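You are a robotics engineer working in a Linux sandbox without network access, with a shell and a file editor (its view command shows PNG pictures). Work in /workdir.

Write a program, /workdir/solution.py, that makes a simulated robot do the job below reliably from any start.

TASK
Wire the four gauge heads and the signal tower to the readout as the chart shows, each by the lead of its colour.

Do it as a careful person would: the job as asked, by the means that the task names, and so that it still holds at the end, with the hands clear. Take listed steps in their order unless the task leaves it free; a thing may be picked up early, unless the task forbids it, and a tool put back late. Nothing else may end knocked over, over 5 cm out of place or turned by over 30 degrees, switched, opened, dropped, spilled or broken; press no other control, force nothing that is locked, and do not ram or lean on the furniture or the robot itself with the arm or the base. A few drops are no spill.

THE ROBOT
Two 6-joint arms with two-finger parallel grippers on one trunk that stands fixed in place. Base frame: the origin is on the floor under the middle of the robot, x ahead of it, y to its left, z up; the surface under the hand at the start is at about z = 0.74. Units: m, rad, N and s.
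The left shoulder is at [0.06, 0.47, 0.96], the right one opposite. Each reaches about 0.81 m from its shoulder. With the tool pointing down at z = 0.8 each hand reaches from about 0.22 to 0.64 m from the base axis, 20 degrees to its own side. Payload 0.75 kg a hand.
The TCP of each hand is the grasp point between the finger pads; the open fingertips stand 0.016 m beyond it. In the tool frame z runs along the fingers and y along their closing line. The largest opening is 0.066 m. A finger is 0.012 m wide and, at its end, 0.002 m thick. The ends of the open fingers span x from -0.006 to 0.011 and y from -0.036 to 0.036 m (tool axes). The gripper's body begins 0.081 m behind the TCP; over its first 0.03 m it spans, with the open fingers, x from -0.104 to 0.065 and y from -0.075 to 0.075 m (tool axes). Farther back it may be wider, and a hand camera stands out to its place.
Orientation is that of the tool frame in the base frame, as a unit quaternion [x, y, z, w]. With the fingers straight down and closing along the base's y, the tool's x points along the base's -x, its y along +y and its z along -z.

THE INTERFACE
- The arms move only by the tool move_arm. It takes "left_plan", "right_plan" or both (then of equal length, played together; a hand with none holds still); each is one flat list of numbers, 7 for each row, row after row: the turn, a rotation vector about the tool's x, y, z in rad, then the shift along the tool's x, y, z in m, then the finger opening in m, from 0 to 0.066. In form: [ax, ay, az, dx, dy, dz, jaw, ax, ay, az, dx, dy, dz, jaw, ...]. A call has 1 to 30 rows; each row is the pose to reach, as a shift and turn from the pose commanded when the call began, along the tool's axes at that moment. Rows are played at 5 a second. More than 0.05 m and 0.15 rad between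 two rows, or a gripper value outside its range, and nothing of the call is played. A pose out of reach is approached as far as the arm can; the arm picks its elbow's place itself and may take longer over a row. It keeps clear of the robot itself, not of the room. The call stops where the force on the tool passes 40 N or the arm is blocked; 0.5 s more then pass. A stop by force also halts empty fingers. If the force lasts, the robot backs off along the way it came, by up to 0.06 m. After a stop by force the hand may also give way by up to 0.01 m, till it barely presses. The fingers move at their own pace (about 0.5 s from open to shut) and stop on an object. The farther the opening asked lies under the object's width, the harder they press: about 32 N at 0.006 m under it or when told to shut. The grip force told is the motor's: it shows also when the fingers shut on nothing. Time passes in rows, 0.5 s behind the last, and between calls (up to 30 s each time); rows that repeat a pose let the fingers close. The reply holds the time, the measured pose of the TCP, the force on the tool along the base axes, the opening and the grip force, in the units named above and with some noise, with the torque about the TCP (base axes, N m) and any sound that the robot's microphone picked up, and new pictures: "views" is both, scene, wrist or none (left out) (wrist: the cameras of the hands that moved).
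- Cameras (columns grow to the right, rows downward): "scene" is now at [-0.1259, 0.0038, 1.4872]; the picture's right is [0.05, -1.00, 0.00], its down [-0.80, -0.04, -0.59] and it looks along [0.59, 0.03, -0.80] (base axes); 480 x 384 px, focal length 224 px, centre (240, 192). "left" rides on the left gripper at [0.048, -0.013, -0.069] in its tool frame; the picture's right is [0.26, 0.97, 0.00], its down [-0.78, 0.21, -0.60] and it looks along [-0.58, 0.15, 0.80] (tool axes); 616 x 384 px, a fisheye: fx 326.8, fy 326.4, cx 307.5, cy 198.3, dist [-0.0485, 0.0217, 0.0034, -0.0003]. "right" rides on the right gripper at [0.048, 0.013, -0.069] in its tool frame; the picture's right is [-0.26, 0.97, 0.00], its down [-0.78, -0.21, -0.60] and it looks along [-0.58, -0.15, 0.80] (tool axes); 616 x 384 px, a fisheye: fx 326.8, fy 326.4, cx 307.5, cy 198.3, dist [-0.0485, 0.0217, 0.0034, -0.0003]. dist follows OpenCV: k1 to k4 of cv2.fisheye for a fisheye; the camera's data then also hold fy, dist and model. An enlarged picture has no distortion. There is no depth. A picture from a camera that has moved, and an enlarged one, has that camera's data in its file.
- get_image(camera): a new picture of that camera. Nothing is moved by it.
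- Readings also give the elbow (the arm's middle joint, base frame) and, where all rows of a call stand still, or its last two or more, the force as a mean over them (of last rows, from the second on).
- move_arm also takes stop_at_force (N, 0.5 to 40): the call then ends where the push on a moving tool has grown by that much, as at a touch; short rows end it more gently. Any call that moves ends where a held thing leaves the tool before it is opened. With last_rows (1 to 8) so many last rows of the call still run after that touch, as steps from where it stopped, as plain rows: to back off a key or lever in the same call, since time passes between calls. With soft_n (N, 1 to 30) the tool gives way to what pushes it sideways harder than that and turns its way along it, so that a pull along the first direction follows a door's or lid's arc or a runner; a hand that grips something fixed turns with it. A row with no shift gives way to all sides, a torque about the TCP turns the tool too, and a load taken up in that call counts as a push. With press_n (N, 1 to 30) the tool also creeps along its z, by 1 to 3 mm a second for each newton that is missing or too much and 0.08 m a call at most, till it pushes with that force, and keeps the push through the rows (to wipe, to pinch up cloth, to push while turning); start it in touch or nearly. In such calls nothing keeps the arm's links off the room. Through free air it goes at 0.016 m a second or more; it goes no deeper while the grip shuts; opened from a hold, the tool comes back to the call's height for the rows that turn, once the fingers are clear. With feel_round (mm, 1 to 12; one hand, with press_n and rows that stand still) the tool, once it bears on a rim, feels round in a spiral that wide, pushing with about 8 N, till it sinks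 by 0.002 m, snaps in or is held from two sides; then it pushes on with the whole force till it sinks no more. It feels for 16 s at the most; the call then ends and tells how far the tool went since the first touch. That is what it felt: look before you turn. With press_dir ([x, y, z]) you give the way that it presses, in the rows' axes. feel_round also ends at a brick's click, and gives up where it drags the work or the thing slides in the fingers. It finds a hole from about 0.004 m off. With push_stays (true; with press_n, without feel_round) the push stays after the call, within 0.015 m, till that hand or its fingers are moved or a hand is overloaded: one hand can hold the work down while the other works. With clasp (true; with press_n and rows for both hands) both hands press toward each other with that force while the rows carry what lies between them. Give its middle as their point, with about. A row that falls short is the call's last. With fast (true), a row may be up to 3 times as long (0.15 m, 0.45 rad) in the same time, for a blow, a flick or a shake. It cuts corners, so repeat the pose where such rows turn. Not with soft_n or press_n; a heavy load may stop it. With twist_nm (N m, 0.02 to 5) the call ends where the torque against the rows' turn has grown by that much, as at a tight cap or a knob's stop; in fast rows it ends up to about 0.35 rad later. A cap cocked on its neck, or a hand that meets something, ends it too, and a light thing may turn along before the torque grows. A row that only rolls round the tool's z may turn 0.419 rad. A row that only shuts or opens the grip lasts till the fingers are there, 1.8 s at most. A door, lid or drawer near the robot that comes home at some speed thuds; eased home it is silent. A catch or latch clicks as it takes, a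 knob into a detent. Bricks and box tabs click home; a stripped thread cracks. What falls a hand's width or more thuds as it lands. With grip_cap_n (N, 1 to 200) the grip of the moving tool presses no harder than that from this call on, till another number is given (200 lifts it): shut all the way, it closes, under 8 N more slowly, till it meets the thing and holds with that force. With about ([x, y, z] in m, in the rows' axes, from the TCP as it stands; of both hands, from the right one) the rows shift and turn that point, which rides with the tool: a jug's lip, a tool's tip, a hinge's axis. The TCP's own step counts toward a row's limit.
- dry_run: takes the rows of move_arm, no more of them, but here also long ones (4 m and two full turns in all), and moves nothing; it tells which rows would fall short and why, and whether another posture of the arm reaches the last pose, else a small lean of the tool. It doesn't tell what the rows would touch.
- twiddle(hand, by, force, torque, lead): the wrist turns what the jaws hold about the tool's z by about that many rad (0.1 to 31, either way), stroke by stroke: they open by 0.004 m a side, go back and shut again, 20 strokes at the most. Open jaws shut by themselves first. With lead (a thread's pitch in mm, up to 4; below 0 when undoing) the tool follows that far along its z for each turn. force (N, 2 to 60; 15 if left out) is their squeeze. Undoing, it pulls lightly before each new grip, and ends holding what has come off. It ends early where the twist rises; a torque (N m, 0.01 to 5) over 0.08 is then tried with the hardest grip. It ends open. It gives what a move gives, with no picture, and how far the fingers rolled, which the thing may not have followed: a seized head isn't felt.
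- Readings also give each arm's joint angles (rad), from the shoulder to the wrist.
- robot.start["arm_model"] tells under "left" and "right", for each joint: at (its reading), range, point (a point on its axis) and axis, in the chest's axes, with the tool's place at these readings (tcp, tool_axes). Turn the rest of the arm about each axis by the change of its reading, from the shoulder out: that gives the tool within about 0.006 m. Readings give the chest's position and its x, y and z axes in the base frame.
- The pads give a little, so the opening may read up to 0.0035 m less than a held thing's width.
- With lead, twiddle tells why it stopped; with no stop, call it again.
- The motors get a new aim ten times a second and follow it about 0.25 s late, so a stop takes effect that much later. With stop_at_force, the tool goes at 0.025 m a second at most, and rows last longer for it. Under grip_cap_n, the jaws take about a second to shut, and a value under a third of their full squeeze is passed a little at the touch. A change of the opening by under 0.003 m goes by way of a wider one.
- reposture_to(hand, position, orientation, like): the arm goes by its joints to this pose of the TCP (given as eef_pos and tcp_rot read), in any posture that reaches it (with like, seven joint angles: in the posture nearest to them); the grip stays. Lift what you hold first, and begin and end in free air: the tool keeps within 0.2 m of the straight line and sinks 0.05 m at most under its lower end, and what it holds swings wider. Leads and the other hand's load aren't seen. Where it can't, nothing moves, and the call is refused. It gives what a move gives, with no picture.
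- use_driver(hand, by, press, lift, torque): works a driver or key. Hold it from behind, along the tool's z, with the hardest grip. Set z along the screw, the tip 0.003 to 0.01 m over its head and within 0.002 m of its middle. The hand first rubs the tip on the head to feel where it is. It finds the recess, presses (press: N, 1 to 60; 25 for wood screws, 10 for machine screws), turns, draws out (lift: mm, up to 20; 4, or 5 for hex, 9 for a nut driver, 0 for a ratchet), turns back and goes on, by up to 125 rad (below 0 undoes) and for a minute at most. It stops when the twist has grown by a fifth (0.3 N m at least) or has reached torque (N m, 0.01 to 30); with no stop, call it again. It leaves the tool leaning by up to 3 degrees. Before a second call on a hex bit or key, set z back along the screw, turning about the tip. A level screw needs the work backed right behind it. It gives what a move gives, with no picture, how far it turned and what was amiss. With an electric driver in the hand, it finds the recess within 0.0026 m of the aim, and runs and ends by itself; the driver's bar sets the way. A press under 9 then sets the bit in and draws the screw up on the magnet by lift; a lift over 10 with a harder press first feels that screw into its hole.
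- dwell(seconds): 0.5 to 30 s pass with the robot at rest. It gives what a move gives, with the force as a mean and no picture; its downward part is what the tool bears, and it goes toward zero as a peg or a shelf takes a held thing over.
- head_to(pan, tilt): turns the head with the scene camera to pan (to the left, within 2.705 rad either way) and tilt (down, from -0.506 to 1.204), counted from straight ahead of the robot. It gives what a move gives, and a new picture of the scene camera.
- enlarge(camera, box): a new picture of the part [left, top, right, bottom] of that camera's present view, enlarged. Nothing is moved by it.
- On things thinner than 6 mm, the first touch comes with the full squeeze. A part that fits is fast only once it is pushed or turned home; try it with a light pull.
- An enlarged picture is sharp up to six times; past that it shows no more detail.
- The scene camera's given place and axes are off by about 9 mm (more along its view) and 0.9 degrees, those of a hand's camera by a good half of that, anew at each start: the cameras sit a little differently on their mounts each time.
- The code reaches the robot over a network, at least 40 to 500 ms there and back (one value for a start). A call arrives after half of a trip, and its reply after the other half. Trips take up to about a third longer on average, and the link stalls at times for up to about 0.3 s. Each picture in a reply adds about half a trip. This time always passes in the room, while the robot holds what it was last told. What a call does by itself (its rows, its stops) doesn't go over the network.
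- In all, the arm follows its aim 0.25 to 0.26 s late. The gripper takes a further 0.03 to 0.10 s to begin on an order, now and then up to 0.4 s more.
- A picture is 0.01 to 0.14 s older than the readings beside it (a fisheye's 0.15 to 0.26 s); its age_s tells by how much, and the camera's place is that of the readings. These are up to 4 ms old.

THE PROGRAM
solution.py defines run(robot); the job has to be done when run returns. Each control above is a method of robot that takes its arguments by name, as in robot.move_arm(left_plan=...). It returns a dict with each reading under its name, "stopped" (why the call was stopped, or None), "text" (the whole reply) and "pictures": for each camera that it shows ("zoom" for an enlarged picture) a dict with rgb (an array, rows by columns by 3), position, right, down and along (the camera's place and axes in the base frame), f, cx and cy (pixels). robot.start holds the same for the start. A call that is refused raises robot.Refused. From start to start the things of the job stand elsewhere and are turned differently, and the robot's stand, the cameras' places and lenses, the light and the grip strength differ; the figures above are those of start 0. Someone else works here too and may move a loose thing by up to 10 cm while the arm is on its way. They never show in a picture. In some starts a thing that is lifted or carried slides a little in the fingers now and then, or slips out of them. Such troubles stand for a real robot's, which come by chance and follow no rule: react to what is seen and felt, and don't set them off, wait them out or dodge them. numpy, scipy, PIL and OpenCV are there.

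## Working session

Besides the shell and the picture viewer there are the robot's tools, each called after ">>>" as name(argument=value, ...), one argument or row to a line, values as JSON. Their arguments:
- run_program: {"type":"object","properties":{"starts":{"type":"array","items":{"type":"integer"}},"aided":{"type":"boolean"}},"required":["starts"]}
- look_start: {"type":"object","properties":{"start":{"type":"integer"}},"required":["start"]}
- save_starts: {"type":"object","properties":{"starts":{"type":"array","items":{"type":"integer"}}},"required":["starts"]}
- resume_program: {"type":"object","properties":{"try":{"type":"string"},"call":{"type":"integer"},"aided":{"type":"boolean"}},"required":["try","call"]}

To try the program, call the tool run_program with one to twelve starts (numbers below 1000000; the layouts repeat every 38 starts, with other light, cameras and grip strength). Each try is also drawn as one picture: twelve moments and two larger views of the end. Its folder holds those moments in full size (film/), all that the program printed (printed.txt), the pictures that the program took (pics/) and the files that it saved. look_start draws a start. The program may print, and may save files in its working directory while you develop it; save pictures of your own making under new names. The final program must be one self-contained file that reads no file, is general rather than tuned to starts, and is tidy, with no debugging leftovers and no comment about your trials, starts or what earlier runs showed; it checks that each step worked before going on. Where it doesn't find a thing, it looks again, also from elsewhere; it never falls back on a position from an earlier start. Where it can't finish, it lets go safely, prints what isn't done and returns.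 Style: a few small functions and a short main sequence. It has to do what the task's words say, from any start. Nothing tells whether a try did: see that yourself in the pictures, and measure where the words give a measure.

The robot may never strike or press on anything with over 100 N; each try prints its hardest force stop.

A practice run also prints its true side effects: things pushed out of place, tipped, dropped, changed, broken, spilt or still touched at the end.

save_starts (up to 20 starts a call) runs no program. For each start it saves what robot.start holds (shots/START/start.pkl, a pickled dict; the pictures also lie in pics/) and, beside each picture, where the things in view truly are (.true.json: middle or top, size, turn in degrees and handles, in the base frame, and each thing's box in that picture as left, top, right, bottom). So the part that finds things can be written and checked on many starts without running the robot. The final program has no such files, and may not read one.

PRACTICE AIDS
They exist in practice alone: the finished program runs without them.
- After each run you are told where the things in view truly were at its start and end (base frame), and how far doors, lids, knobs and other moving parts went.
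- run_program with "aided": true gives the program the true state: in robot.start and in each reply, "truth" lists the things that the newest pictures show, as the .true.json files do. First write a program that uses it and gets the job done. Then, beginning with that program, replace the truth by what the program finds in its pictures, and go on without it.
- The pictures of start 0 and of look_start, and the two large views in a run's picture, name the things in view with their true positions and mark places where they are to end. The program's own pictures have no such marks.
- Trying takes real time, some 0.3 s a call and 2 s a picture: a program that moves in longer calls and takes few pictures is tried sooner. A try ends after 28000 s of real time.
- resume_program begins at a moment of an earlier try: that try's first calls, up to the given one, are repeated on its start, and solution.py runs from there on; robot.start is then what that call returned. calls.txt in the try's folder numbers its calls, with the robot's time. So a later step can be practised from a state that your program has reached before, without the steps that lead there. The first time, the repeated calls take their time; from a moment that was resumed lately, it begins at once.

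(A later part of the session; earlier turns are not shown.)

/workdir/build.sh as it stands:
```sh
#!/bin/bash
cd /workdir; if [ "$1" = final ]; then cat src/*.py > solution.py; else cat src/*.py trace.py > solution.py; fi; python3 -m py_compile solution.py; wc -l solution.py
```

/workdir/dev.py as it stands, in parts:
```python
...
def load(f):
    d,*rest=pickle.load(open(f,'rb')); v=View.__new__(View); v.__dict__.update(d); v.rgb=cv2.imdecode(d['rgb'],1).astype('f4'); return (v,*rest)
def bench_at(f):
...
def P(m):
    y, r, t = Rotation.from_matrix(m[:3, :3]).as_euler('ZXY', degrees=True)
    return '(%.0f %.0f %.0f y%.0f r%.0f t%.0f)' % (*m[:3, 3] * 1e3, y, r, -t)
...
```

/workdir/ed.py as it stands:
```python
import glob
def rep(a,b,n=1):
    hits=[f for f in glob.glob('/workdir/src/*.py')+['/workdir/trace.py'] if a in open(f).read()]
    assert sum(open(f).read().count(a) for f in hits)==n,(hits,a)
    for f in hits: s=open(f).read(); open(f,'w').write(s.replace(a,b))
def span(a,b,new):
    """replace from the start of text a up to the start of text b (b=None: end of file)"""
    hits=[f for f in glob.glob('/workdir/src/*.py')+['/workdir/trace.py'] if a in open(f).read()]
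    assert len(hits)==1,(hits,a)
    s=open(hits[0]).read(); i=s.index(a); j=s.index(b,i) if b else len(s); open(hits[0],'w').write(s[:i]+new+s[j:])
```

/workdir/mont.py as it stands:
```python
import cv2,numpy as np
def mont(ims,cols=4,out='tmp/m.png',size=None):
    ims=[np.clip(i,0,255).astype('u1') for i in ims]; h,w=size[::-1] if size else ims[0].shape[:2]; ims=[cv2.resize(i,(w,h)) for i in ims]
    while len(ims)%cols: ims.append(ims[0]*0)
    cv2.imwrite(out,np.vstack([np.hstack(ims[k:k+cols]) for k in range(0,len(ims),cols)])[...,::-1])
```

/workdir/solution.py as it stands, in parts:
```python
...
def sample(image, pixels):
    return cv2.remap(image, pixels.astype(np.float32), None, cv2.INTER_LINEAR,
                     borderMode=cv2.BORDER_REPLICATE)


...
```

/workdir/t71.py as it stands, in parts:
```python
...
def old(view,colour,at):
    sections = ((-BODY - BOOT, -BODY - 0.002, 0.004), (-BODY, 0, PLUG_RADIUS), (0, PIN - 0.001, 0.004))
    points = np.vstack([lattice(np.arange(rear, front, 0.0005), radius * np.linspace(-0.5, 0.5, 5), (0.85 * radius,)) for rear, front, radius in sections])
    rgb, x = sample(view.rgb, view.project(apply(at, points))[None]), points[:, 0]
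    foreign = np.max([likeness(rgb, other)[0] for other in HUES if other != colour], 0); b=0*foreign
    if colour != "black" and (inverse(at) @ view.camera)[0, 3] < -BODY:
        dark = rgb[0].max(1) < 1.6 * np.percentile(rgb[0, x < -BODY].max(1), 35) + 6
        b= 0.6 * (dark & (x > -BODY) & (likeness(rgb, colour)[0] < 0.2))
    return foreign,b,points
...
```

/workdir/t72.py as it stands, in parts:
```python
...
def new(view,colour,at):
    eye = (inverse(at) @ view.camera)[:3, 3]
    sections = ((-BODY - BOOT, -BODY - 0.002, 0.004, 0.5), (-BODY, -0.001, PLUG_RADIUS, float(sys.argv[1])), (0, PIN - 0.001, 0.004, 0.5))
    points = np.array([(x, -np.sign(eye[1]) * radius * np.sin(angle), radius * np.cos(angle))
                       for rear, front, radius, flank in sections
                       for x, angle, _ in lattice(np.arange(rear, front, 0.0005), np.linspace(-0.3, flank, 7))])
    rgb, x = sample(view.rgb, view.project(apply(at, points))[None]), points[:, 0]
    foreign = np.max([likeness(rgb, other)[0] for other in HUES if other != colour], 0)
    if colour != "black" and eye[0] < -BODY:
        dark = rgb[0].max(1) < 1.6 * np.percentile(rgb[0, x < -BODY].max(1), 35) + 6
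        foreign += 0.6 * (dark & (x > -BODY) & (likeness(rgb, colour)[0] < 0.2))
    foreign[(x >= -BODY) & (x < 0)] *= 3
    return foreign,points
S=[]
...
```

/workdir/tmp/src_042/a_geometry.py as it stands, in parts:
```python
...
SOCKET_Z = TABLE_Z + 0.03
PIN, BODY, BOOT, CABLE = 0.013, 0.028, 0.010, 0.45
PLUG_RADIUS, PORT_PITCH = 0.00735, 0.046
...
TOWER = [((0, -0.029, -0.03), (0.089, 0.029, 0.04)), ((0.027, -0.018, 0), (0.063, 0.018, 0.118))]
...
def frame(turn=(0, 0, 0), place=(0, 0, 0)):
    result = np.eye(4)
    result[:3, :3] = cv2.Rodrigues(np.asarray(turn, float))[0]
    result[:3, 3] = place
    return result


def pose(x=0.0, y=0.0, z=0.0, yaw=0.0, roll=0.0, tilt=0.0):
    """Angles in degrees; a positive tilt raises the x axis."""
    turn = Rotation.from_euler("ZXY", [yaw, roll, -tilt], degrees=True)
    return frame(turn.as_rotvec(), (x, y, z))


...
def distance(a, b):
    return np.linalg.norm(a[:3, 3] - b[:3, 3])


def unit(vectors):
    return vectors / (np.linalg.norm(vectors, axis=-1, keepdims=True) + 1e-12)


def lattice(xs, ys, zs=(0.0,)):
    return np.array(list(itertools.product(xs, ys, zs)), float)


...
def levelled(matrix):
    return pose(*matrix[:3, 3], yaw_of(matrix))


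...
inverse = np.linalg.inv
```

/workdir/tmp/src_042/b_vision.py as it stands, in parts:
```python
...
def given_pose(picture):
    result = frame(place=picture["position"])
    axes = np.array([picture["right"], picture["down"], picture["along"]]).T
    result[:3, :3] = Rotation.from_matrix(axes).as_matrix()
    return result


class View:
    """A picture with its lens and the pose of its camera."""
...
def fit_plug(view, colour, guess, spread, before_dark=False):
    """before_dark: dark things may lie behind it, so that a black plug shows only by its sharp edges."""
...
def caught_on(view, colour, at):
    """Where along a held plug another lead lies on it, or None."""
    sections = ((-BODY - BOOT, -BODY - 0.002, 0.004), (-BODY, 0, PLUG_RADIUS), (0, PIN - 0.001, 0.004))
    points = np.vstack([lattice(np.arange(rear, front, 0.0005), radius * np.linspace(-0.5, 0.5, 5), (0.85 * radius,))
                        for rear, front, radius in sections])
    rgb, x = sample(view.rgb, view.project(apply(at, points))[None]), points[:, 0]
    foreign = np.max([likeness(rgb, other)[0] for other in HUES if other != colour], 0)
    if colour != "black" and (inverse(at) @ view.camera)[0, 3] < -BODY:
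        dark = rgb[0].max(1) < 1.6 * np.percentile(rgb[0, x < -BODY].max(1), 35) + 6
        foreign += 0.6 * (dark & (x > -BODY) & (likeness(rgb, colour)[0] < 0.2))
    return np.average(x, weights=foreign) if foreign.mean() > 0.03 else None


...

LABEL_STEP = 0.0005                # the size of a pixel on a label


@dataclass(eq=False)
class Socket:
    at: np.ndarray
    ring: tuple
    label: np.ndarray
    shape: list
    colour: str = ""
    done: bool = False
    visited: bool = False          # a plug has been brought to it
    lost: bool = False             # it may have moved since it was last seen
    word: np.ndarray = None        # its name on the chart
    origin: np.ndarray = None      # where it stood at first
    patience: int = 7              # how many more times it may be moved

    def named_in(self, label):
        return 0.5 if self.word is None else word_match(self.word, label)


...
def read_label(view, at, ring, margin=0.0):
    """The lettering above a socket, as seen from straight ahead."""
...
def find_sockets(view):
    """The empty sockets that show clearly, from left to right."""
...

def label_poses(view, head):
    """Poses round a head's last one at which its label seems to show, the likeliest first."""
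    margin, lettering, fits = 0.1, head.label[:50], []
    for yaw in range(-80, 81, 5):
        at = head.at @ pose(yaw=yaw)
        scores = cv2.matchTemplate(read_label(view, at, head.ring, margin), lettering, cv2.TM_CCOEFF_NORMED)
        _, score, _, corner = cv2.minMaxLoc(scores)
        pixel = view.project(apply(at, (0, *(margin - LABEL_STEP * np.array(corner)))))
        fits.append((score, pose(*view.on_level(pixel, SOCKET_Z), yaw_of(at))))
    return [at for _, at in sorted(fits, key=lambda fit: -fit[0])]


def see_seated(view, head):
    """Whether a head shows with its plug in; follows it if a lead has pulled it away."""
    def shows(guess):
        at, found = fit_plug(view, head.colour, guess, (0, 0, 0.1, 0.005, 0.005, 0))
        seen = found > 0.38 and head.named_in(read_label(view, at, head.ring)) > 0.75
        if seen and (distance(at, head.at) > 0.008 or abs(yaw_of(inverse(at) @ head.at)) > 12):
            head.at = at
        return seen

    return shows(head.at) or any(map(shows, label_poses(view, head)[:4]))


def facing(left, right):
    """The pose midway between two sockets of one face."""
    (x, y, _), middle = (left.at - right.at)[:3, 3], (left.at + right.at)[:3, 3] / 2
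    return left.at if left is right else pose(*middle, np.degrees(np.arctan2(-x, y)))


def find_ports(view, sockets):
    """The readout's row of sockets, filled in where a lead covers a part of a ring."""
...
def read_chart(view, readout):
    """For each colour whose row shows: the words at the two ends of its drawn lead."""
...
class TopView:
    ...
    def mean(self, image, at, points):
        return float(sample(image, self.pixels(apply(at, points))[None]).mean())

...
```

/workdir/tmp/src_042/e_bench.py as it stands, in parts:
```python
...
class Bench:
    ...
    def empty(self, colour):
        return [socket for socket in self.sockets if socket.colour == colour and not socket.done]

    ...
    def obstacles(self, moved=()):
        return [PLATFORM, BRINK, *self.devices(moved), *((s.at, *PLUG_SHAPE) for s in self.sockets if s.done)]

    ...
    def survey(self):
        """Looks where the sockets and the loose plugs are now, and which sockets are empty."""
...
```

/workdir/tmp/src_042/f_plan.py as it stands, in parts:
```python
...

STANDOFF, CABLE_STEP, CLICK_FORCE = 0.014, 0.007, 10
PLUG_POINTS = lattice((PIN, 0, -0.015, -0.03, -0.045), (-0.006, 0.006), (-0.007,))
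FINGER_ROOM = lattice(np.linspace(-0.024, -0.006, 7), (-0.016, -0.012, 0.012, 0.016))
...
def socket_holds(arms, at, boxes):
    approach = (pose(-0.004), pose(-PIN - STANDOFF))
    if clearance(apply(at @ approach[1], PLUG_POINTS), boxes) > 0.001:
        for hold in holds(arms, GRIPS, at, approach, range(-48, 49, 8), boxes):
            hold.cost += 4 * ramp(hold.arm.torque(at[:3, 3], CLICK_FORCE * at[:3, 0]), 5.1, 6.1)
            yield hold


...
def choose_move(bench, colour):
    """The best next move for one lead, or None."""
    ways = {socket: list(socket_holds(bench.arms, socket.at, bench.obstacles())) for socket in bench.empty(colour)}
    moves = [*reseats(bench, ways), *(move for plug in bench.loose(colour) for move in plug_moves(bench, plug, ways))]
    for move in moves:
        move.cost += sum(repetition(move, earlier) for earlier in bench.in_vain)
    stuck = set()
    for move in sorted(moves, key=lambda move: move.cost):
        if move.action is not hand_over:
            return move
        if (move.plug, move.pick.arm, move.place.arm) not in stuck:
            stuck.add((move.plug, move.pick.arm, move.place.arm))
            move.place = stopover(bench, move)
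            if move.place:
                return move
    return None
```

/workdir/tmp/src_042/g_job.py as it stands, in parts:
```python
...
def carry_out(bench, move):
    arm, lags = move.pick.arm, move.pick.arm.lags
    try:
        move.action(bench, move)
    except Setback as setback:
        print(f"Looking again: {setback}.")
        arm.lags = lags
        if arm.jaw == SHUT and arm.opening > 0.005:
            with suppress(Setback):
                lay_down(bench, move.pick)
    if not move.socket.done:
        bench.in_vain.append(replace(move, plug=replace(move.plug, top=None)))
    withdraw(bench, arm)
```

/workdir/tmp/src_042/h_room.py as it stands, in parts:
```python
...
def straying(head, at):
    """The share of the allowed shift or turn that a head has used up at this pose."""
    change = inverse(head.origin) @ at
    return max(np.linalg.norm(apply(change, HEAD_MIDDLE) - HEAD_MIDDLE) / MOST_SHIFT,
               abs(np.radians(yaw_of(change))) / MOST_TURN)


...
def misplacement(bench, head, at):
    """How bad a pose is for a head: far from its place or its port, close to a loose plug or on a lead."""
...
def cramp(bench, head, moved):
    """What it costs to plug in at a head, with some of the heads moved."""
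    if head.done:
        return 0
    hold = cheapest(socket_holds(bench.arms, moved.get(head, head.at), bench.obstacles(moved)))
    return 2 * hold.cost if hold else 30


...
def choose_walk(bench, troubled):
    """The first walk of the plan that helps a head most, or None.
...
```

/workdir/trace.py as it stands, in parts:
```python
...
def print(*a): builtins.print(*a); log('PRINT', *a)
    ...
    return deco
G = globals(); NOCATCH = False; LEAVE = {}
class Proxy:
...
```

View /workdir/tmp/m.png

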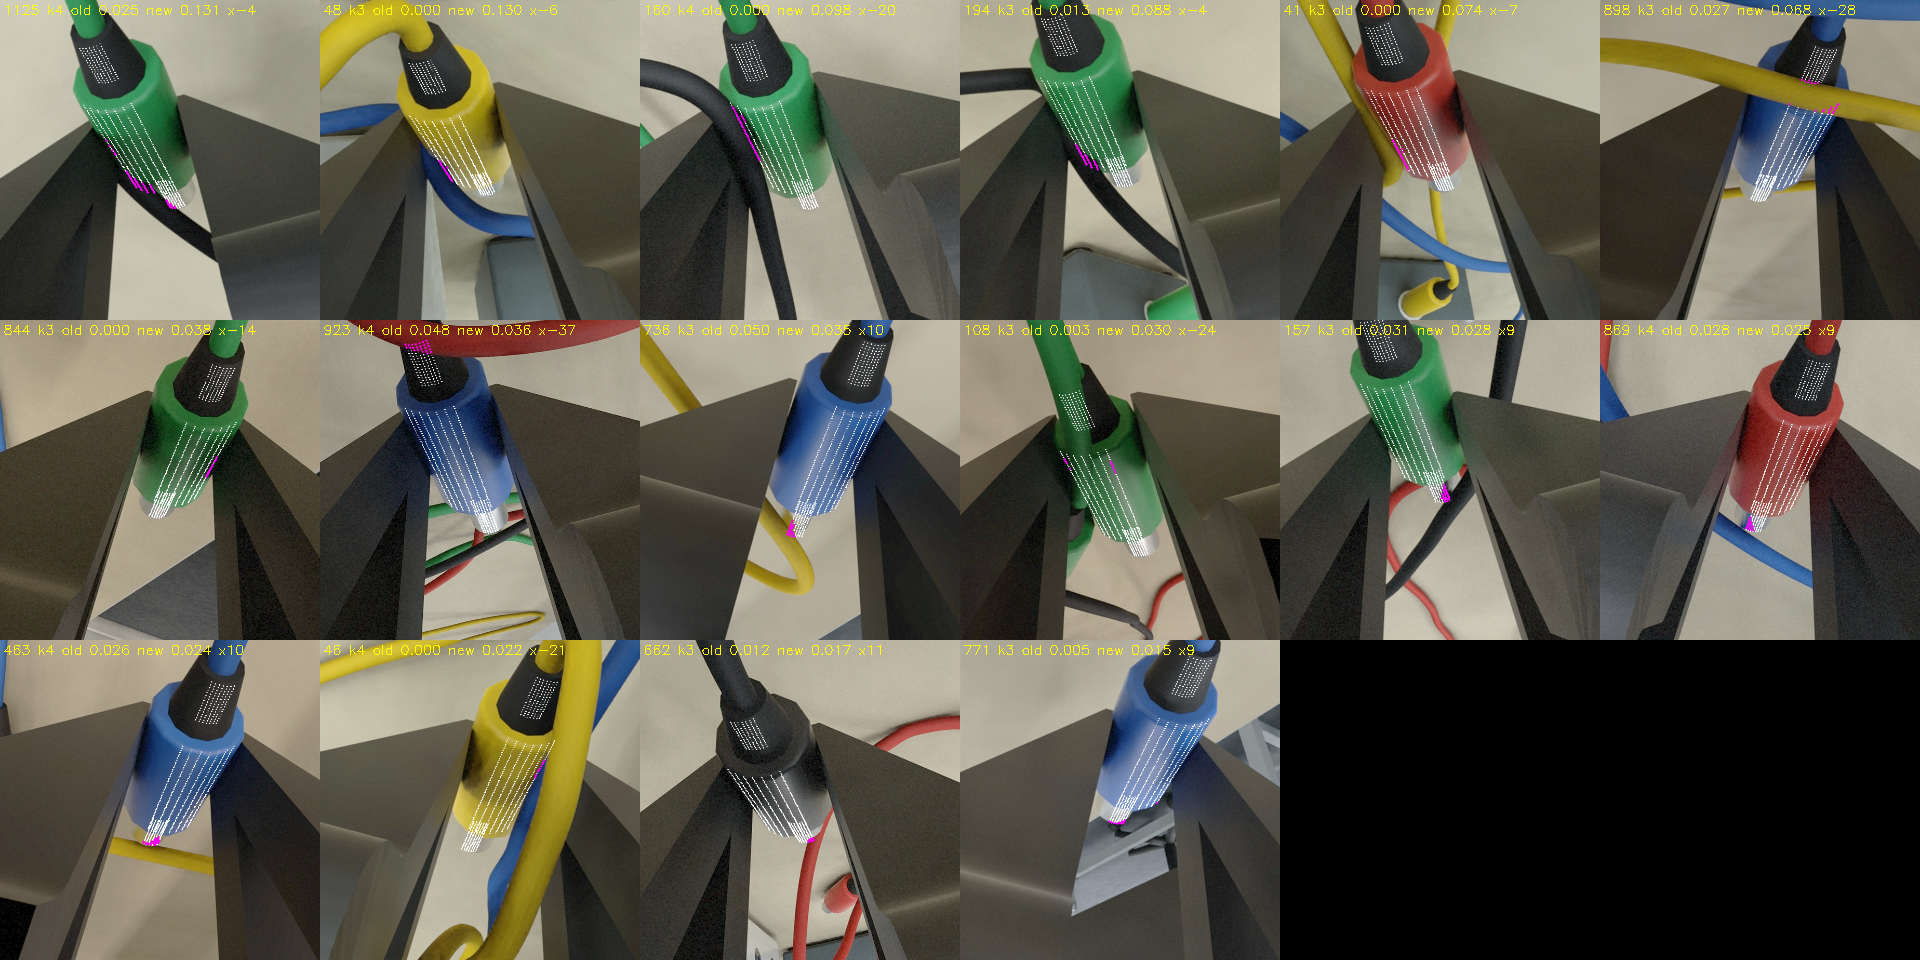

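```bash
cd /workdir && cat > tmp/e.py <<'E'
from ed import *
rep('''    """Where along a held plug another lead lies on it, or None."""
    sections = ((-BODY - BOOT, -BODY - 0.002, 0.004), (-BODY, 0, PLUG_RADIUS), (0, PIN - 0.001, 0.004))
    points = np.vstack([lattice(np.arange(rear, front, 0.0005), radius * np.linspace(-0.5, 0.5, 5), (0.85 * radius,))
                        for rear, front, radius in sections])
''','''    """Where along a held plug another lead lies on it, or None.

    A finger hides the flank on the camera's side. The pin mirrors what is near, so the body counts most.
    """
    eye = (inverse(at) @ view.camera)[:3, 3]
    sections = ((-BODY - BOOT, -BODY - 0.002, 0.004, 0.5), (-BODY, -0.001, PLUG_RADIUS, 0.85),
                (0, PIN - 0.001, 0.004, 0.5))
    points = np.array([(x, -np.sign(eye[1]) * radius * np.sin(angle), radius * np.cos(angle))
                       for rear, front, radius, flank in sections
                       for x, angle, _ in lattice(np.arange(rear, front, 0.0005), np.linspace(-0.3, flank, 7))])
''')
rep('''    if colour != "black" and (inverse(at) @ view.camera)[0, 3] < -BODY:''','''    if colour != "black" and eye[0] < -BODY:''')
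rep('''    return np.average(x, weights=foreign) if foreign.mean() > 0.03 else None''','''    foreign[(x >= -BODY) & (x < 0)] *= 3
    return np.average(x, weights=foreign) if foreign.mean() > 0.042 else None''')
E
PYTHONPATH=. python3 tmp/e.py
cat > t73.py <<'E'
from dev import *
import json
def pic(run,n):
    f=glob.glob(f'runs/{run}/pics/{n:03d}_*.png')
    if not f: return None
    d=json.load(open(f[0][:-3]+'json')); d['rgb']=cv2.imread(f[0])[...,::-1]; return d
def mosaic(run,n):
    ts=[]; k=n+1
    while (d:=pic(run,k)) and d['position'][2]>1.3 and d['f']>600: ts.append(d); k+=1
    cx,cy=ts[0]['cx'],ts[0]['cy']; h,w=ts[0]['rgb'].shape[:2]
    M=np.zeros((int(cy-ts[-1]['cy'])+h,int(cx-ts[-1]['cx'])+w,3),'f4'); W=pic(run,n)['rgb'].astype('f4')
    for d in ts:
        x,y=int(round(cx-d['cx'])),int(round(cy-d['cy'])); l,t=round(240-d['cx']/6),round(192-d['cy']/6)
        rgb=d['rgb'].astype('f4'); small=cv2.resize(rgb,(80,64),interpolation=cv2.INTER_AREA).sum(2)+1
        M[y:y+h,x:x+w]=rgb*np.median((W[t:t+64,l:l+80].sum(2)/small)[small>=small.mean()])
    return View({**ts[0],'rgb':M},given_pose(ts[0]))
if __name__=='__main__':
    run='042_start380944'
    v=mosaic(run,5); S=find_sockets(v); ports=find_ports(v,S); chart=read_chart(v,levelled(facing(ports[0],ports[-1])))
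    t=[s for s in S if s.shape==TOWER][0]; t.colour='black'; t.word=chart['black'][0] if 'black' in chart else None; print(chart.keys(),P(t.at))
    a0=t.at.copy()
    for n in (187,220,247,282,342):
        v=mosaic(run,n); t.at=a0.copy()
        for g in label_poses(v,t)[:4]:
            at,f=fit_plug(v,'black',g,(0,0,0.1,0.005,0.005,0)); print('   ',P(g),P(at),'%.2f %.2f'%(f,t.named_in(read_label(v,at,t.ring))))
        print(n,see_seated(v,t),P(t.at))
E
python3 t73.py
```

```text
dict_keys(['red', 'yellow', 'green', 'blue', 'black']) (504 -348 770 y-1 r0 t-0)
    (504 -348 770 y-1 r0 t-0) (505 -349 770 y-3 r0 t-0) 0.55 0.88
    (504 -348 770 y-6 r0 t-0) (505 -349 770 y-3 r0 t-0) 0.55 0.89
    (504 -348 770 y4 r0 t-0) (505 -349 770 y-3 r0 t-0) 0.56 0.88
    (504 -348 770 y-11 r0 t-0) (505 -349 770 y-3 r0 t-0) 0.53 0.89
187 True (504 -348 770 y-1 r0 t-0)
    (493 -289 770 y14 r0 t-0) (499 -283 770 y17 r0 t-0) 0.14 0.35
    (493 -288 770 y19 r0 t-0) (499 -282 770 y22 r0 t-0) 0.17 0.33
    (500 -273 770 y-31 r0 t-0) (492 -279 770 y-26 r0 t-0) 0.11 0.29
    (500 -272 770 y-36 r0 t-0) (491 -278 770 y-26 r0 t-0) 0.10 0.29
220 False (504 -348 770 y-1 r0 t-0)
    (493 -290 770 y14 r0 t-0) (500 -283 770 y19 r0 t-0) 0.19 0.30
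    (494 -289 770 y19 r0 t-0) (500 -282 770 y21 r0 t-0) 0.18 0.30
    (500 -274 770 y-31 r0 t-0) (491 -276 770 y-24 r0 t-0) 0.13 0.30
    (500 -272 770 y-36 r0 t-0) (483 -278 770 y-41 r0 t-0) 0.12 0.30
247 False (504 -348 770 y-1 r0 t-0)
    (494 -290 770 y14 r0 t-0) (500 -284 770 y16 r0 t-0) 0.19 0.29
    (494 -290 770 y19 r0 t-0) (499 -281 770 y23 r0 t-0) 0.22 0.29
    (500 -274 770 y-31 r0 t-0) (492 -279 770 y-24 r0 t-0) 0.14 0.31
    (456 -289 770 y44 r0 t-0) (456 -289 770 y44 r0 t-0) 0.00 0.30
282 False (504 -348 770 y-1 r0 t-0)
    (493 -290 770 y14 r0 t-0) (500 -284 770 y14 r0 t-0) 0.18 0.30
    (494 -289 770 y19 r0 t-0) (500 -283 770 y20 r0 t-0) 0.19 0.31
    (500 -273 770 y-31 r0 t-0) (492 -279 770 y-27 r0 t-0) 0.10 0.29
    (458 -289 770 y39 r0 t-0) (458 -289 770 y39 r0 t-0) 0.00 0.33
342 False (504 -348 770 y-1 r0 t-0)
```

```bash
cd /workdir && cat > tmp/e.py <<'E'
from ed import *
rep('''def label_poses(view, head):
    """Poses round a head's last one at which its label seems to show, the likeliest first."""
    margin, lettering, fits = 0.1, head.label[:50], []
    for yaw in range(-80, 81, 5):
        at = head.at @ pose(yaw=yaw)
''','''def label_poses(view, head, near):
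    """Poses round a given one at which a head's label seems to show, the likeliest first."""
    margin, lettering, fits = 0.1, head.label[:50], []
    for yaw in range(-90, 91, 5):
        at = near @ pose(yaw=yaw)
''')
rep('''    return shows(head.at) or any(map(shows, label_poses(view, head)[:4]))
''','''    pulled = frame(place=0.1 * unit(WORK_SPOT - head.at[:3, 3])) @ head.at
    return shows(head.at) or any(shows(at) for near in (head.at, pulled) for at in label_poses(view, head, near)[:4])
''')
rep('''LABEL_STEP = 0.0005                # the size of a pixel on a label
''','''LABEL_STEP = 0.0005                # the size of a pixel on a label
WORK_SPOT = (0.35, 0, SOCKET_Z)    # a caught lead pulls its head about this way
''')
E
PYTHONPATH=. python3 tmp/e.py; sed -i 's/label_poses(v,t)/label_poses(v,t,frame(place=0.1 * unit(WORK_SPOT - t.at[:3, 3])) @ t.at)/' t73.py; time python3 t73.py; grep -n "label_poses" src/*.py trace.py
```

```text
dict_keys(['red', 'yellow', 'green', 'blue', 'black']) (504 -348 770 y-1 r0 t-0)
    (503 -348 770 y-1 r0 t-0) (505 -349 770 y-3 r0 t-0) 0.56 0.89
    (504 -348 770 y4 r0 t-0) (505 -349 770 y-3 r0 t-0) 0.57 0.88
    (502 -348 770 y-6 r0 t-0) (505 -349 770 y-3 r0 t-0) 0.54 0.88
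    (502 -348 770 y-11 r0 t-0) (505 -349 770 y-3 r0 t-0) 0.54 0.89
187 True (504 -348 770 y-1 r0 t-0)
    (483 -214 770 y-66 r0 t-0) (482 -213 770 y-61 r0 t-0) 0.67 0.88
    (483 -215 770 y-61 r0 t-0) (482 -213 770 y-61 r0 t-0) 0.67 0.88
    (483 -215 770 y-56 r0 t-0) (482 -213 770 y-61 r0 t-0) 0.66 0.88
    (481 -218 770 y-76 r0 t-0) (482 -213 770 y-61 r0 t-0) 0.67 0.88
220 True (482 -213 770 y-61 r0 t-0)
    (483 -214 770 y-66 r0 t-0) (482 -213 770 y-61 r0 t-0) 0.66 0.88
    (483 -215 770 y-61 r0 t-0) (482 -213 770 y-61 r0 t-0) 0.65 0.88
    (478 -218 770 y-71 r0 t-0) (482 -213 770 y-61 r0 t-0) 0.66 0.88
    (483 -215 770 y-56 r0 t-0) (482 -213 770 y-61 r0 t-0) 0.66 0.88
247 True (482 -213 770 y-61 r0 t-0)
    (483 -214 770 y-66 r0 t-0) (482 -213 770 y-61 r0 t-0) 0.67 0.89
    (483 -215 770 y-61 r0 t-0) (483 -213 770 y-61 r0 t-0) 0.65 0.89
    (483 -215 770 y-56 r0 t-0) (483 -213 770 y-61 r0 t-0) 0.66 0.89
    (478 -218 770 y-71 r0 t-0) (482 -213 770 y-61 r0 t-0) 0.66 0.89
282 True (482 -213 770 y-61 r0 t-0)
    (483 -214 770 y-66 r0 t-0) (482 -213 770 y-61 r0 t-0) 0.67 0.88
    (483 -215 770 y-61 r0 t-0) (482 -213 770 y-61 r0 t-0) 0.67 0.88
    (483 -215 770 y-56 r0 t-0) (482 -213 770 y-61 r0 t-0) 0.67 0.89
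    (481 -218 770 y-76 r0 t-0) (482 -213 770 y-61 r0 t-0) 0.67 0.88
342 True (482 -213 770 y-61 r0 t-0)
src/b_vision.py:348:def label_poses(view, head, near):
src/b_vision.py:370:    return shows(head.at) or any(shows(at) for near in (head.at, pulled) for at in label_poses(view, head, near)[:4])
real	0m23.326s
user	0m23.563s
sys	0m0.751s
```

```bash
cd /workdir && cat > tmp/e.py <<'E'
from ed import *
rep('''    patience: int = 7              # how many more times it may be moved
''','''    patience: int = 7              # how many more times it may be moved
    knocks: int = 0                # how often an arm was stopped on its way to it
''')
rep('''    """The best next move for one lead, or None."""
    ways = {socket: list(socket_holds(bench.arms, socket.at, bench.obstacles())) for socket in bench.empty(colour)}
''','''    """The best next move for one lead, or None; a socket is given up if the way to it stays barred."""
    ways = {socket: list(socket_holds(bench.arms, socket.at, bench.obstacles()))
            for socket in bench.empty(colour) if socket.knocks < MOST_KNOCKS}
''')
rep('''STANDOFF, CABLE_STEP, CLICK_FORCE = 0.014, 0.007, 10
''','''STANDOFF, CABLE_STEP, CLICK_FORCE, MOST_KNOCKS = 0.014, 0.007, 10, 4
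''')
rep('''        arm.lags = lags
''','''        arm.lags = lags
        move.socket.knocks += not (arm.aim_known or move.arrived)
''')
E
PYTHONPATH=. python3 tmp/e.py; awk 'length>118 {print FILENAME": "FNR}' src/*.py; sed -i 's/NOCATCH = False/NOCATCH = True/' trace.py; ./build.sh; sed -i 's/NOCATCH = True/NOCATCH = False/' trace.py
```

```text
2011 solution.py
```

>>> run_program(
  starts=[380944],
)

```text
start 380944: the program ran to its end; ended at 700 s after 558 calls; force stops 0; side effects: none; picture: runs/043_start380944/film.png
truly, at the start (base frame, m): blue lead middle [0.313, -0.054, 0.743]; blue plug middle [0.288, 0.08, 0.747], turned 177.0 degrees; blue plug middle [0.332, 0.081, 0.747], turned 12.0 degrees; yellow lead middle [0.426, 0.387, 0.743]; yellow plug middle [0.368, 0.263, 0.747], turned -11.0 degrees; yellow plug middle [0.41, 0.251, 0.747], turned 161.0 degrees; green lead middle [0.263, -0.337, 0.742]; green plug middle [0.313, -0.21, 0.747], turned -31.0 degrees; green plug middle [0.35, -0.233, 0.747], turned -31.0 degrees; red lead middle [0.404, 0.043, 0.743]; red plug middle [0.447, 0.172, 0.747], turned 146.0 degrees; red plug middle [0.486, 0.152, 0.747], turned 145.0 degrees; black lead middle [0.393, -0.283, 0.743]; black plug middle [0.384, -0.144, 0.747], turned 159.0 degrees; black plug middle [0.425, -0.159, 0.747], turned -16.0 degrees; runout head middle [0.514, -0.136, 0.787], turned -105.0 degrees
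truly, at the end (base frame, m): blue lead middle [0.465, 0.258, 0.757]; blue plug middle [0.614, 0.404, 0.77], turned -64.0 degrees; blue plug middle [0.53, 0.112, 0.77], turned 99.0 degrees; yellow lead middle [0.395, 0.204, 0.752]; yellow plug middle [0.508, 0.259, 0.77], turned -84.0 degrees; yellow plug middle [0.528, 0.158, 0.77], turned 87.0 degrees; green lead middle [0.412, -0.09, 0.761]; green plug middle [0.459, -0.12, 0.77], turned -104.0 degrees; green plug middle [0.531, 0.02, 0.77], turned -84.0 degrees; red lead middle [0.457, -0.098, 0.77]; red plug middle [0.532, 0.065, 0.77], turned 94.0 degrees; red plug middle [0.53, -0.257, 0.771], turned -103.0 degrees; black lead middle [0.414, -0.168, 0.757]; black plug middle [0.533, -0.026, 0.77], turned -83.0 degrees; black plug middle [0.475, -0.342, 0.77], turned 87.0 degrees; signal tower middle [0.532, -0.345, 0.814], turned -93.0 degrees
Looking again: the green plug cannot be pushed in as it is held.
```

```bash
cd /workdir && cat > t74.py <<'E'
from t73 import *
fs=sorted(glob.glob('runs/043_start380944/v*_survey.pkl'))
b,v0=bench_at(fs[0])
v=mosaic('042_start380944',282); v.camera=v0.camera; b.photograph=lambda *a: v
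for s in b.sockets: s.done=s.colour in('black','green')
t=time.time(); b.survey(); print('survey',time.time()-t,[(h.colour,P(h.at),round(straying(h,h.at),2),h.done,h.lost) for h in b.heads])
for rnd in range(3):
  for head in b.heads:
    c=misplacement(b,head,head.at)+cramp(b,head,{})
    if c>3.5:
        t=time.time(); w=choose_walk(b,head); print(head.colour,c,time.time()-t,w and (w.head.colour,P(w.to),len(w.steps),straying(w.head,w.to),w.cost))
        if w: w.head.at=w.to; break
print(M(choose_move(b,'red')))
# how often the seated check fails on ordinary surveys, and whether the wider search ever moves a head wrongly
n=bad=0
for d in sorted(glob.glob('runs/04[13]_*')+glob.glob('runs/03[89]_*')):
    b,v=bench_at(sorted(glob.glob(d+'/v*_survey.pkl'))[-1])
    for h in b.heads:
        a=h.at.copy(); r=see_seated(v,h); n+=1; bad+=not r
        if distance(a,h.at)>0.001: print(d,h.colour,P(a),P(h.at))
print(n,bad)
E
time python3 t74.py
```

```text
survey 7.71177864074707 [('blue', '(624 405 770 y28 r0 t-0)', np.float64(0.0), False, False), ('yellow', '(520 256 770 y8 r0 t-0)', np.float64(0.0), False, False), ('green', '(466 -128 770 y-16 r0 t-0)', np.float64(0.0), True, False), ('red', '(537 -260 770 y3 r0 t-0)', np.float64(0.0), False, False), ('black', '(472 -213 770 y-62 r0 t-0)', np.float64(2.51), True, False)]
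red 30.000000000000004 6.740510940551758 ('red', '(580 -287 770 y26 r0 t-0)', 3, np.float64(0.9374999999999999), np.float64(8.502476723988847))
red 7.709644814332326 23.76838707923889 ('black', '(500 -347 770 y-2 r0 t-0)', 5, np.float64(0.16532984284429322), np.float64(-9.63190725511122))
red 36.55247672398885 18.06301712989807 ('red', '(547 -239 770 y-4 r0 t-0)', 2, np.float64(0.42731609471857535), np.float64(-4.447250942047011))
left red (450 180 747 y62 r0 t-0) (-20 0 -4 y-0 r0 t23) connect 1.3 (541 62 770 y1 r0 t-0)
145 9
real	2m5.679s
user	2m0.518s
sys	0m2.053s
```

```bash
cd /workdir && ./build.sh final && grep -c "pickle\|DEV TRACE" solution.py; diff tmp/solution_042.py solution.py | grep -c '^[<>]'; python3 - <<'E'
import random,os,re
used={int(re.search(r'start(\d+)',d).group(1)) for d in os.listdir('runs') if 'start' in d}
ls=random.sample(sorted(set(range(38))-{16,36,10,9,1,34,32,35,15,18}),10)
print(ls,[s for s in (l+38*random.randrange(1000,26000) for l in ls) if s not in used])
E
```

```text
1875 solution.py
0
40
[13, 23, 26, 12, 19, 3, 27, 25, 31, 37] [957537, 278373, 970204, 791628, 717763, 367083, 556119, 547453, 233579, 852225]
```

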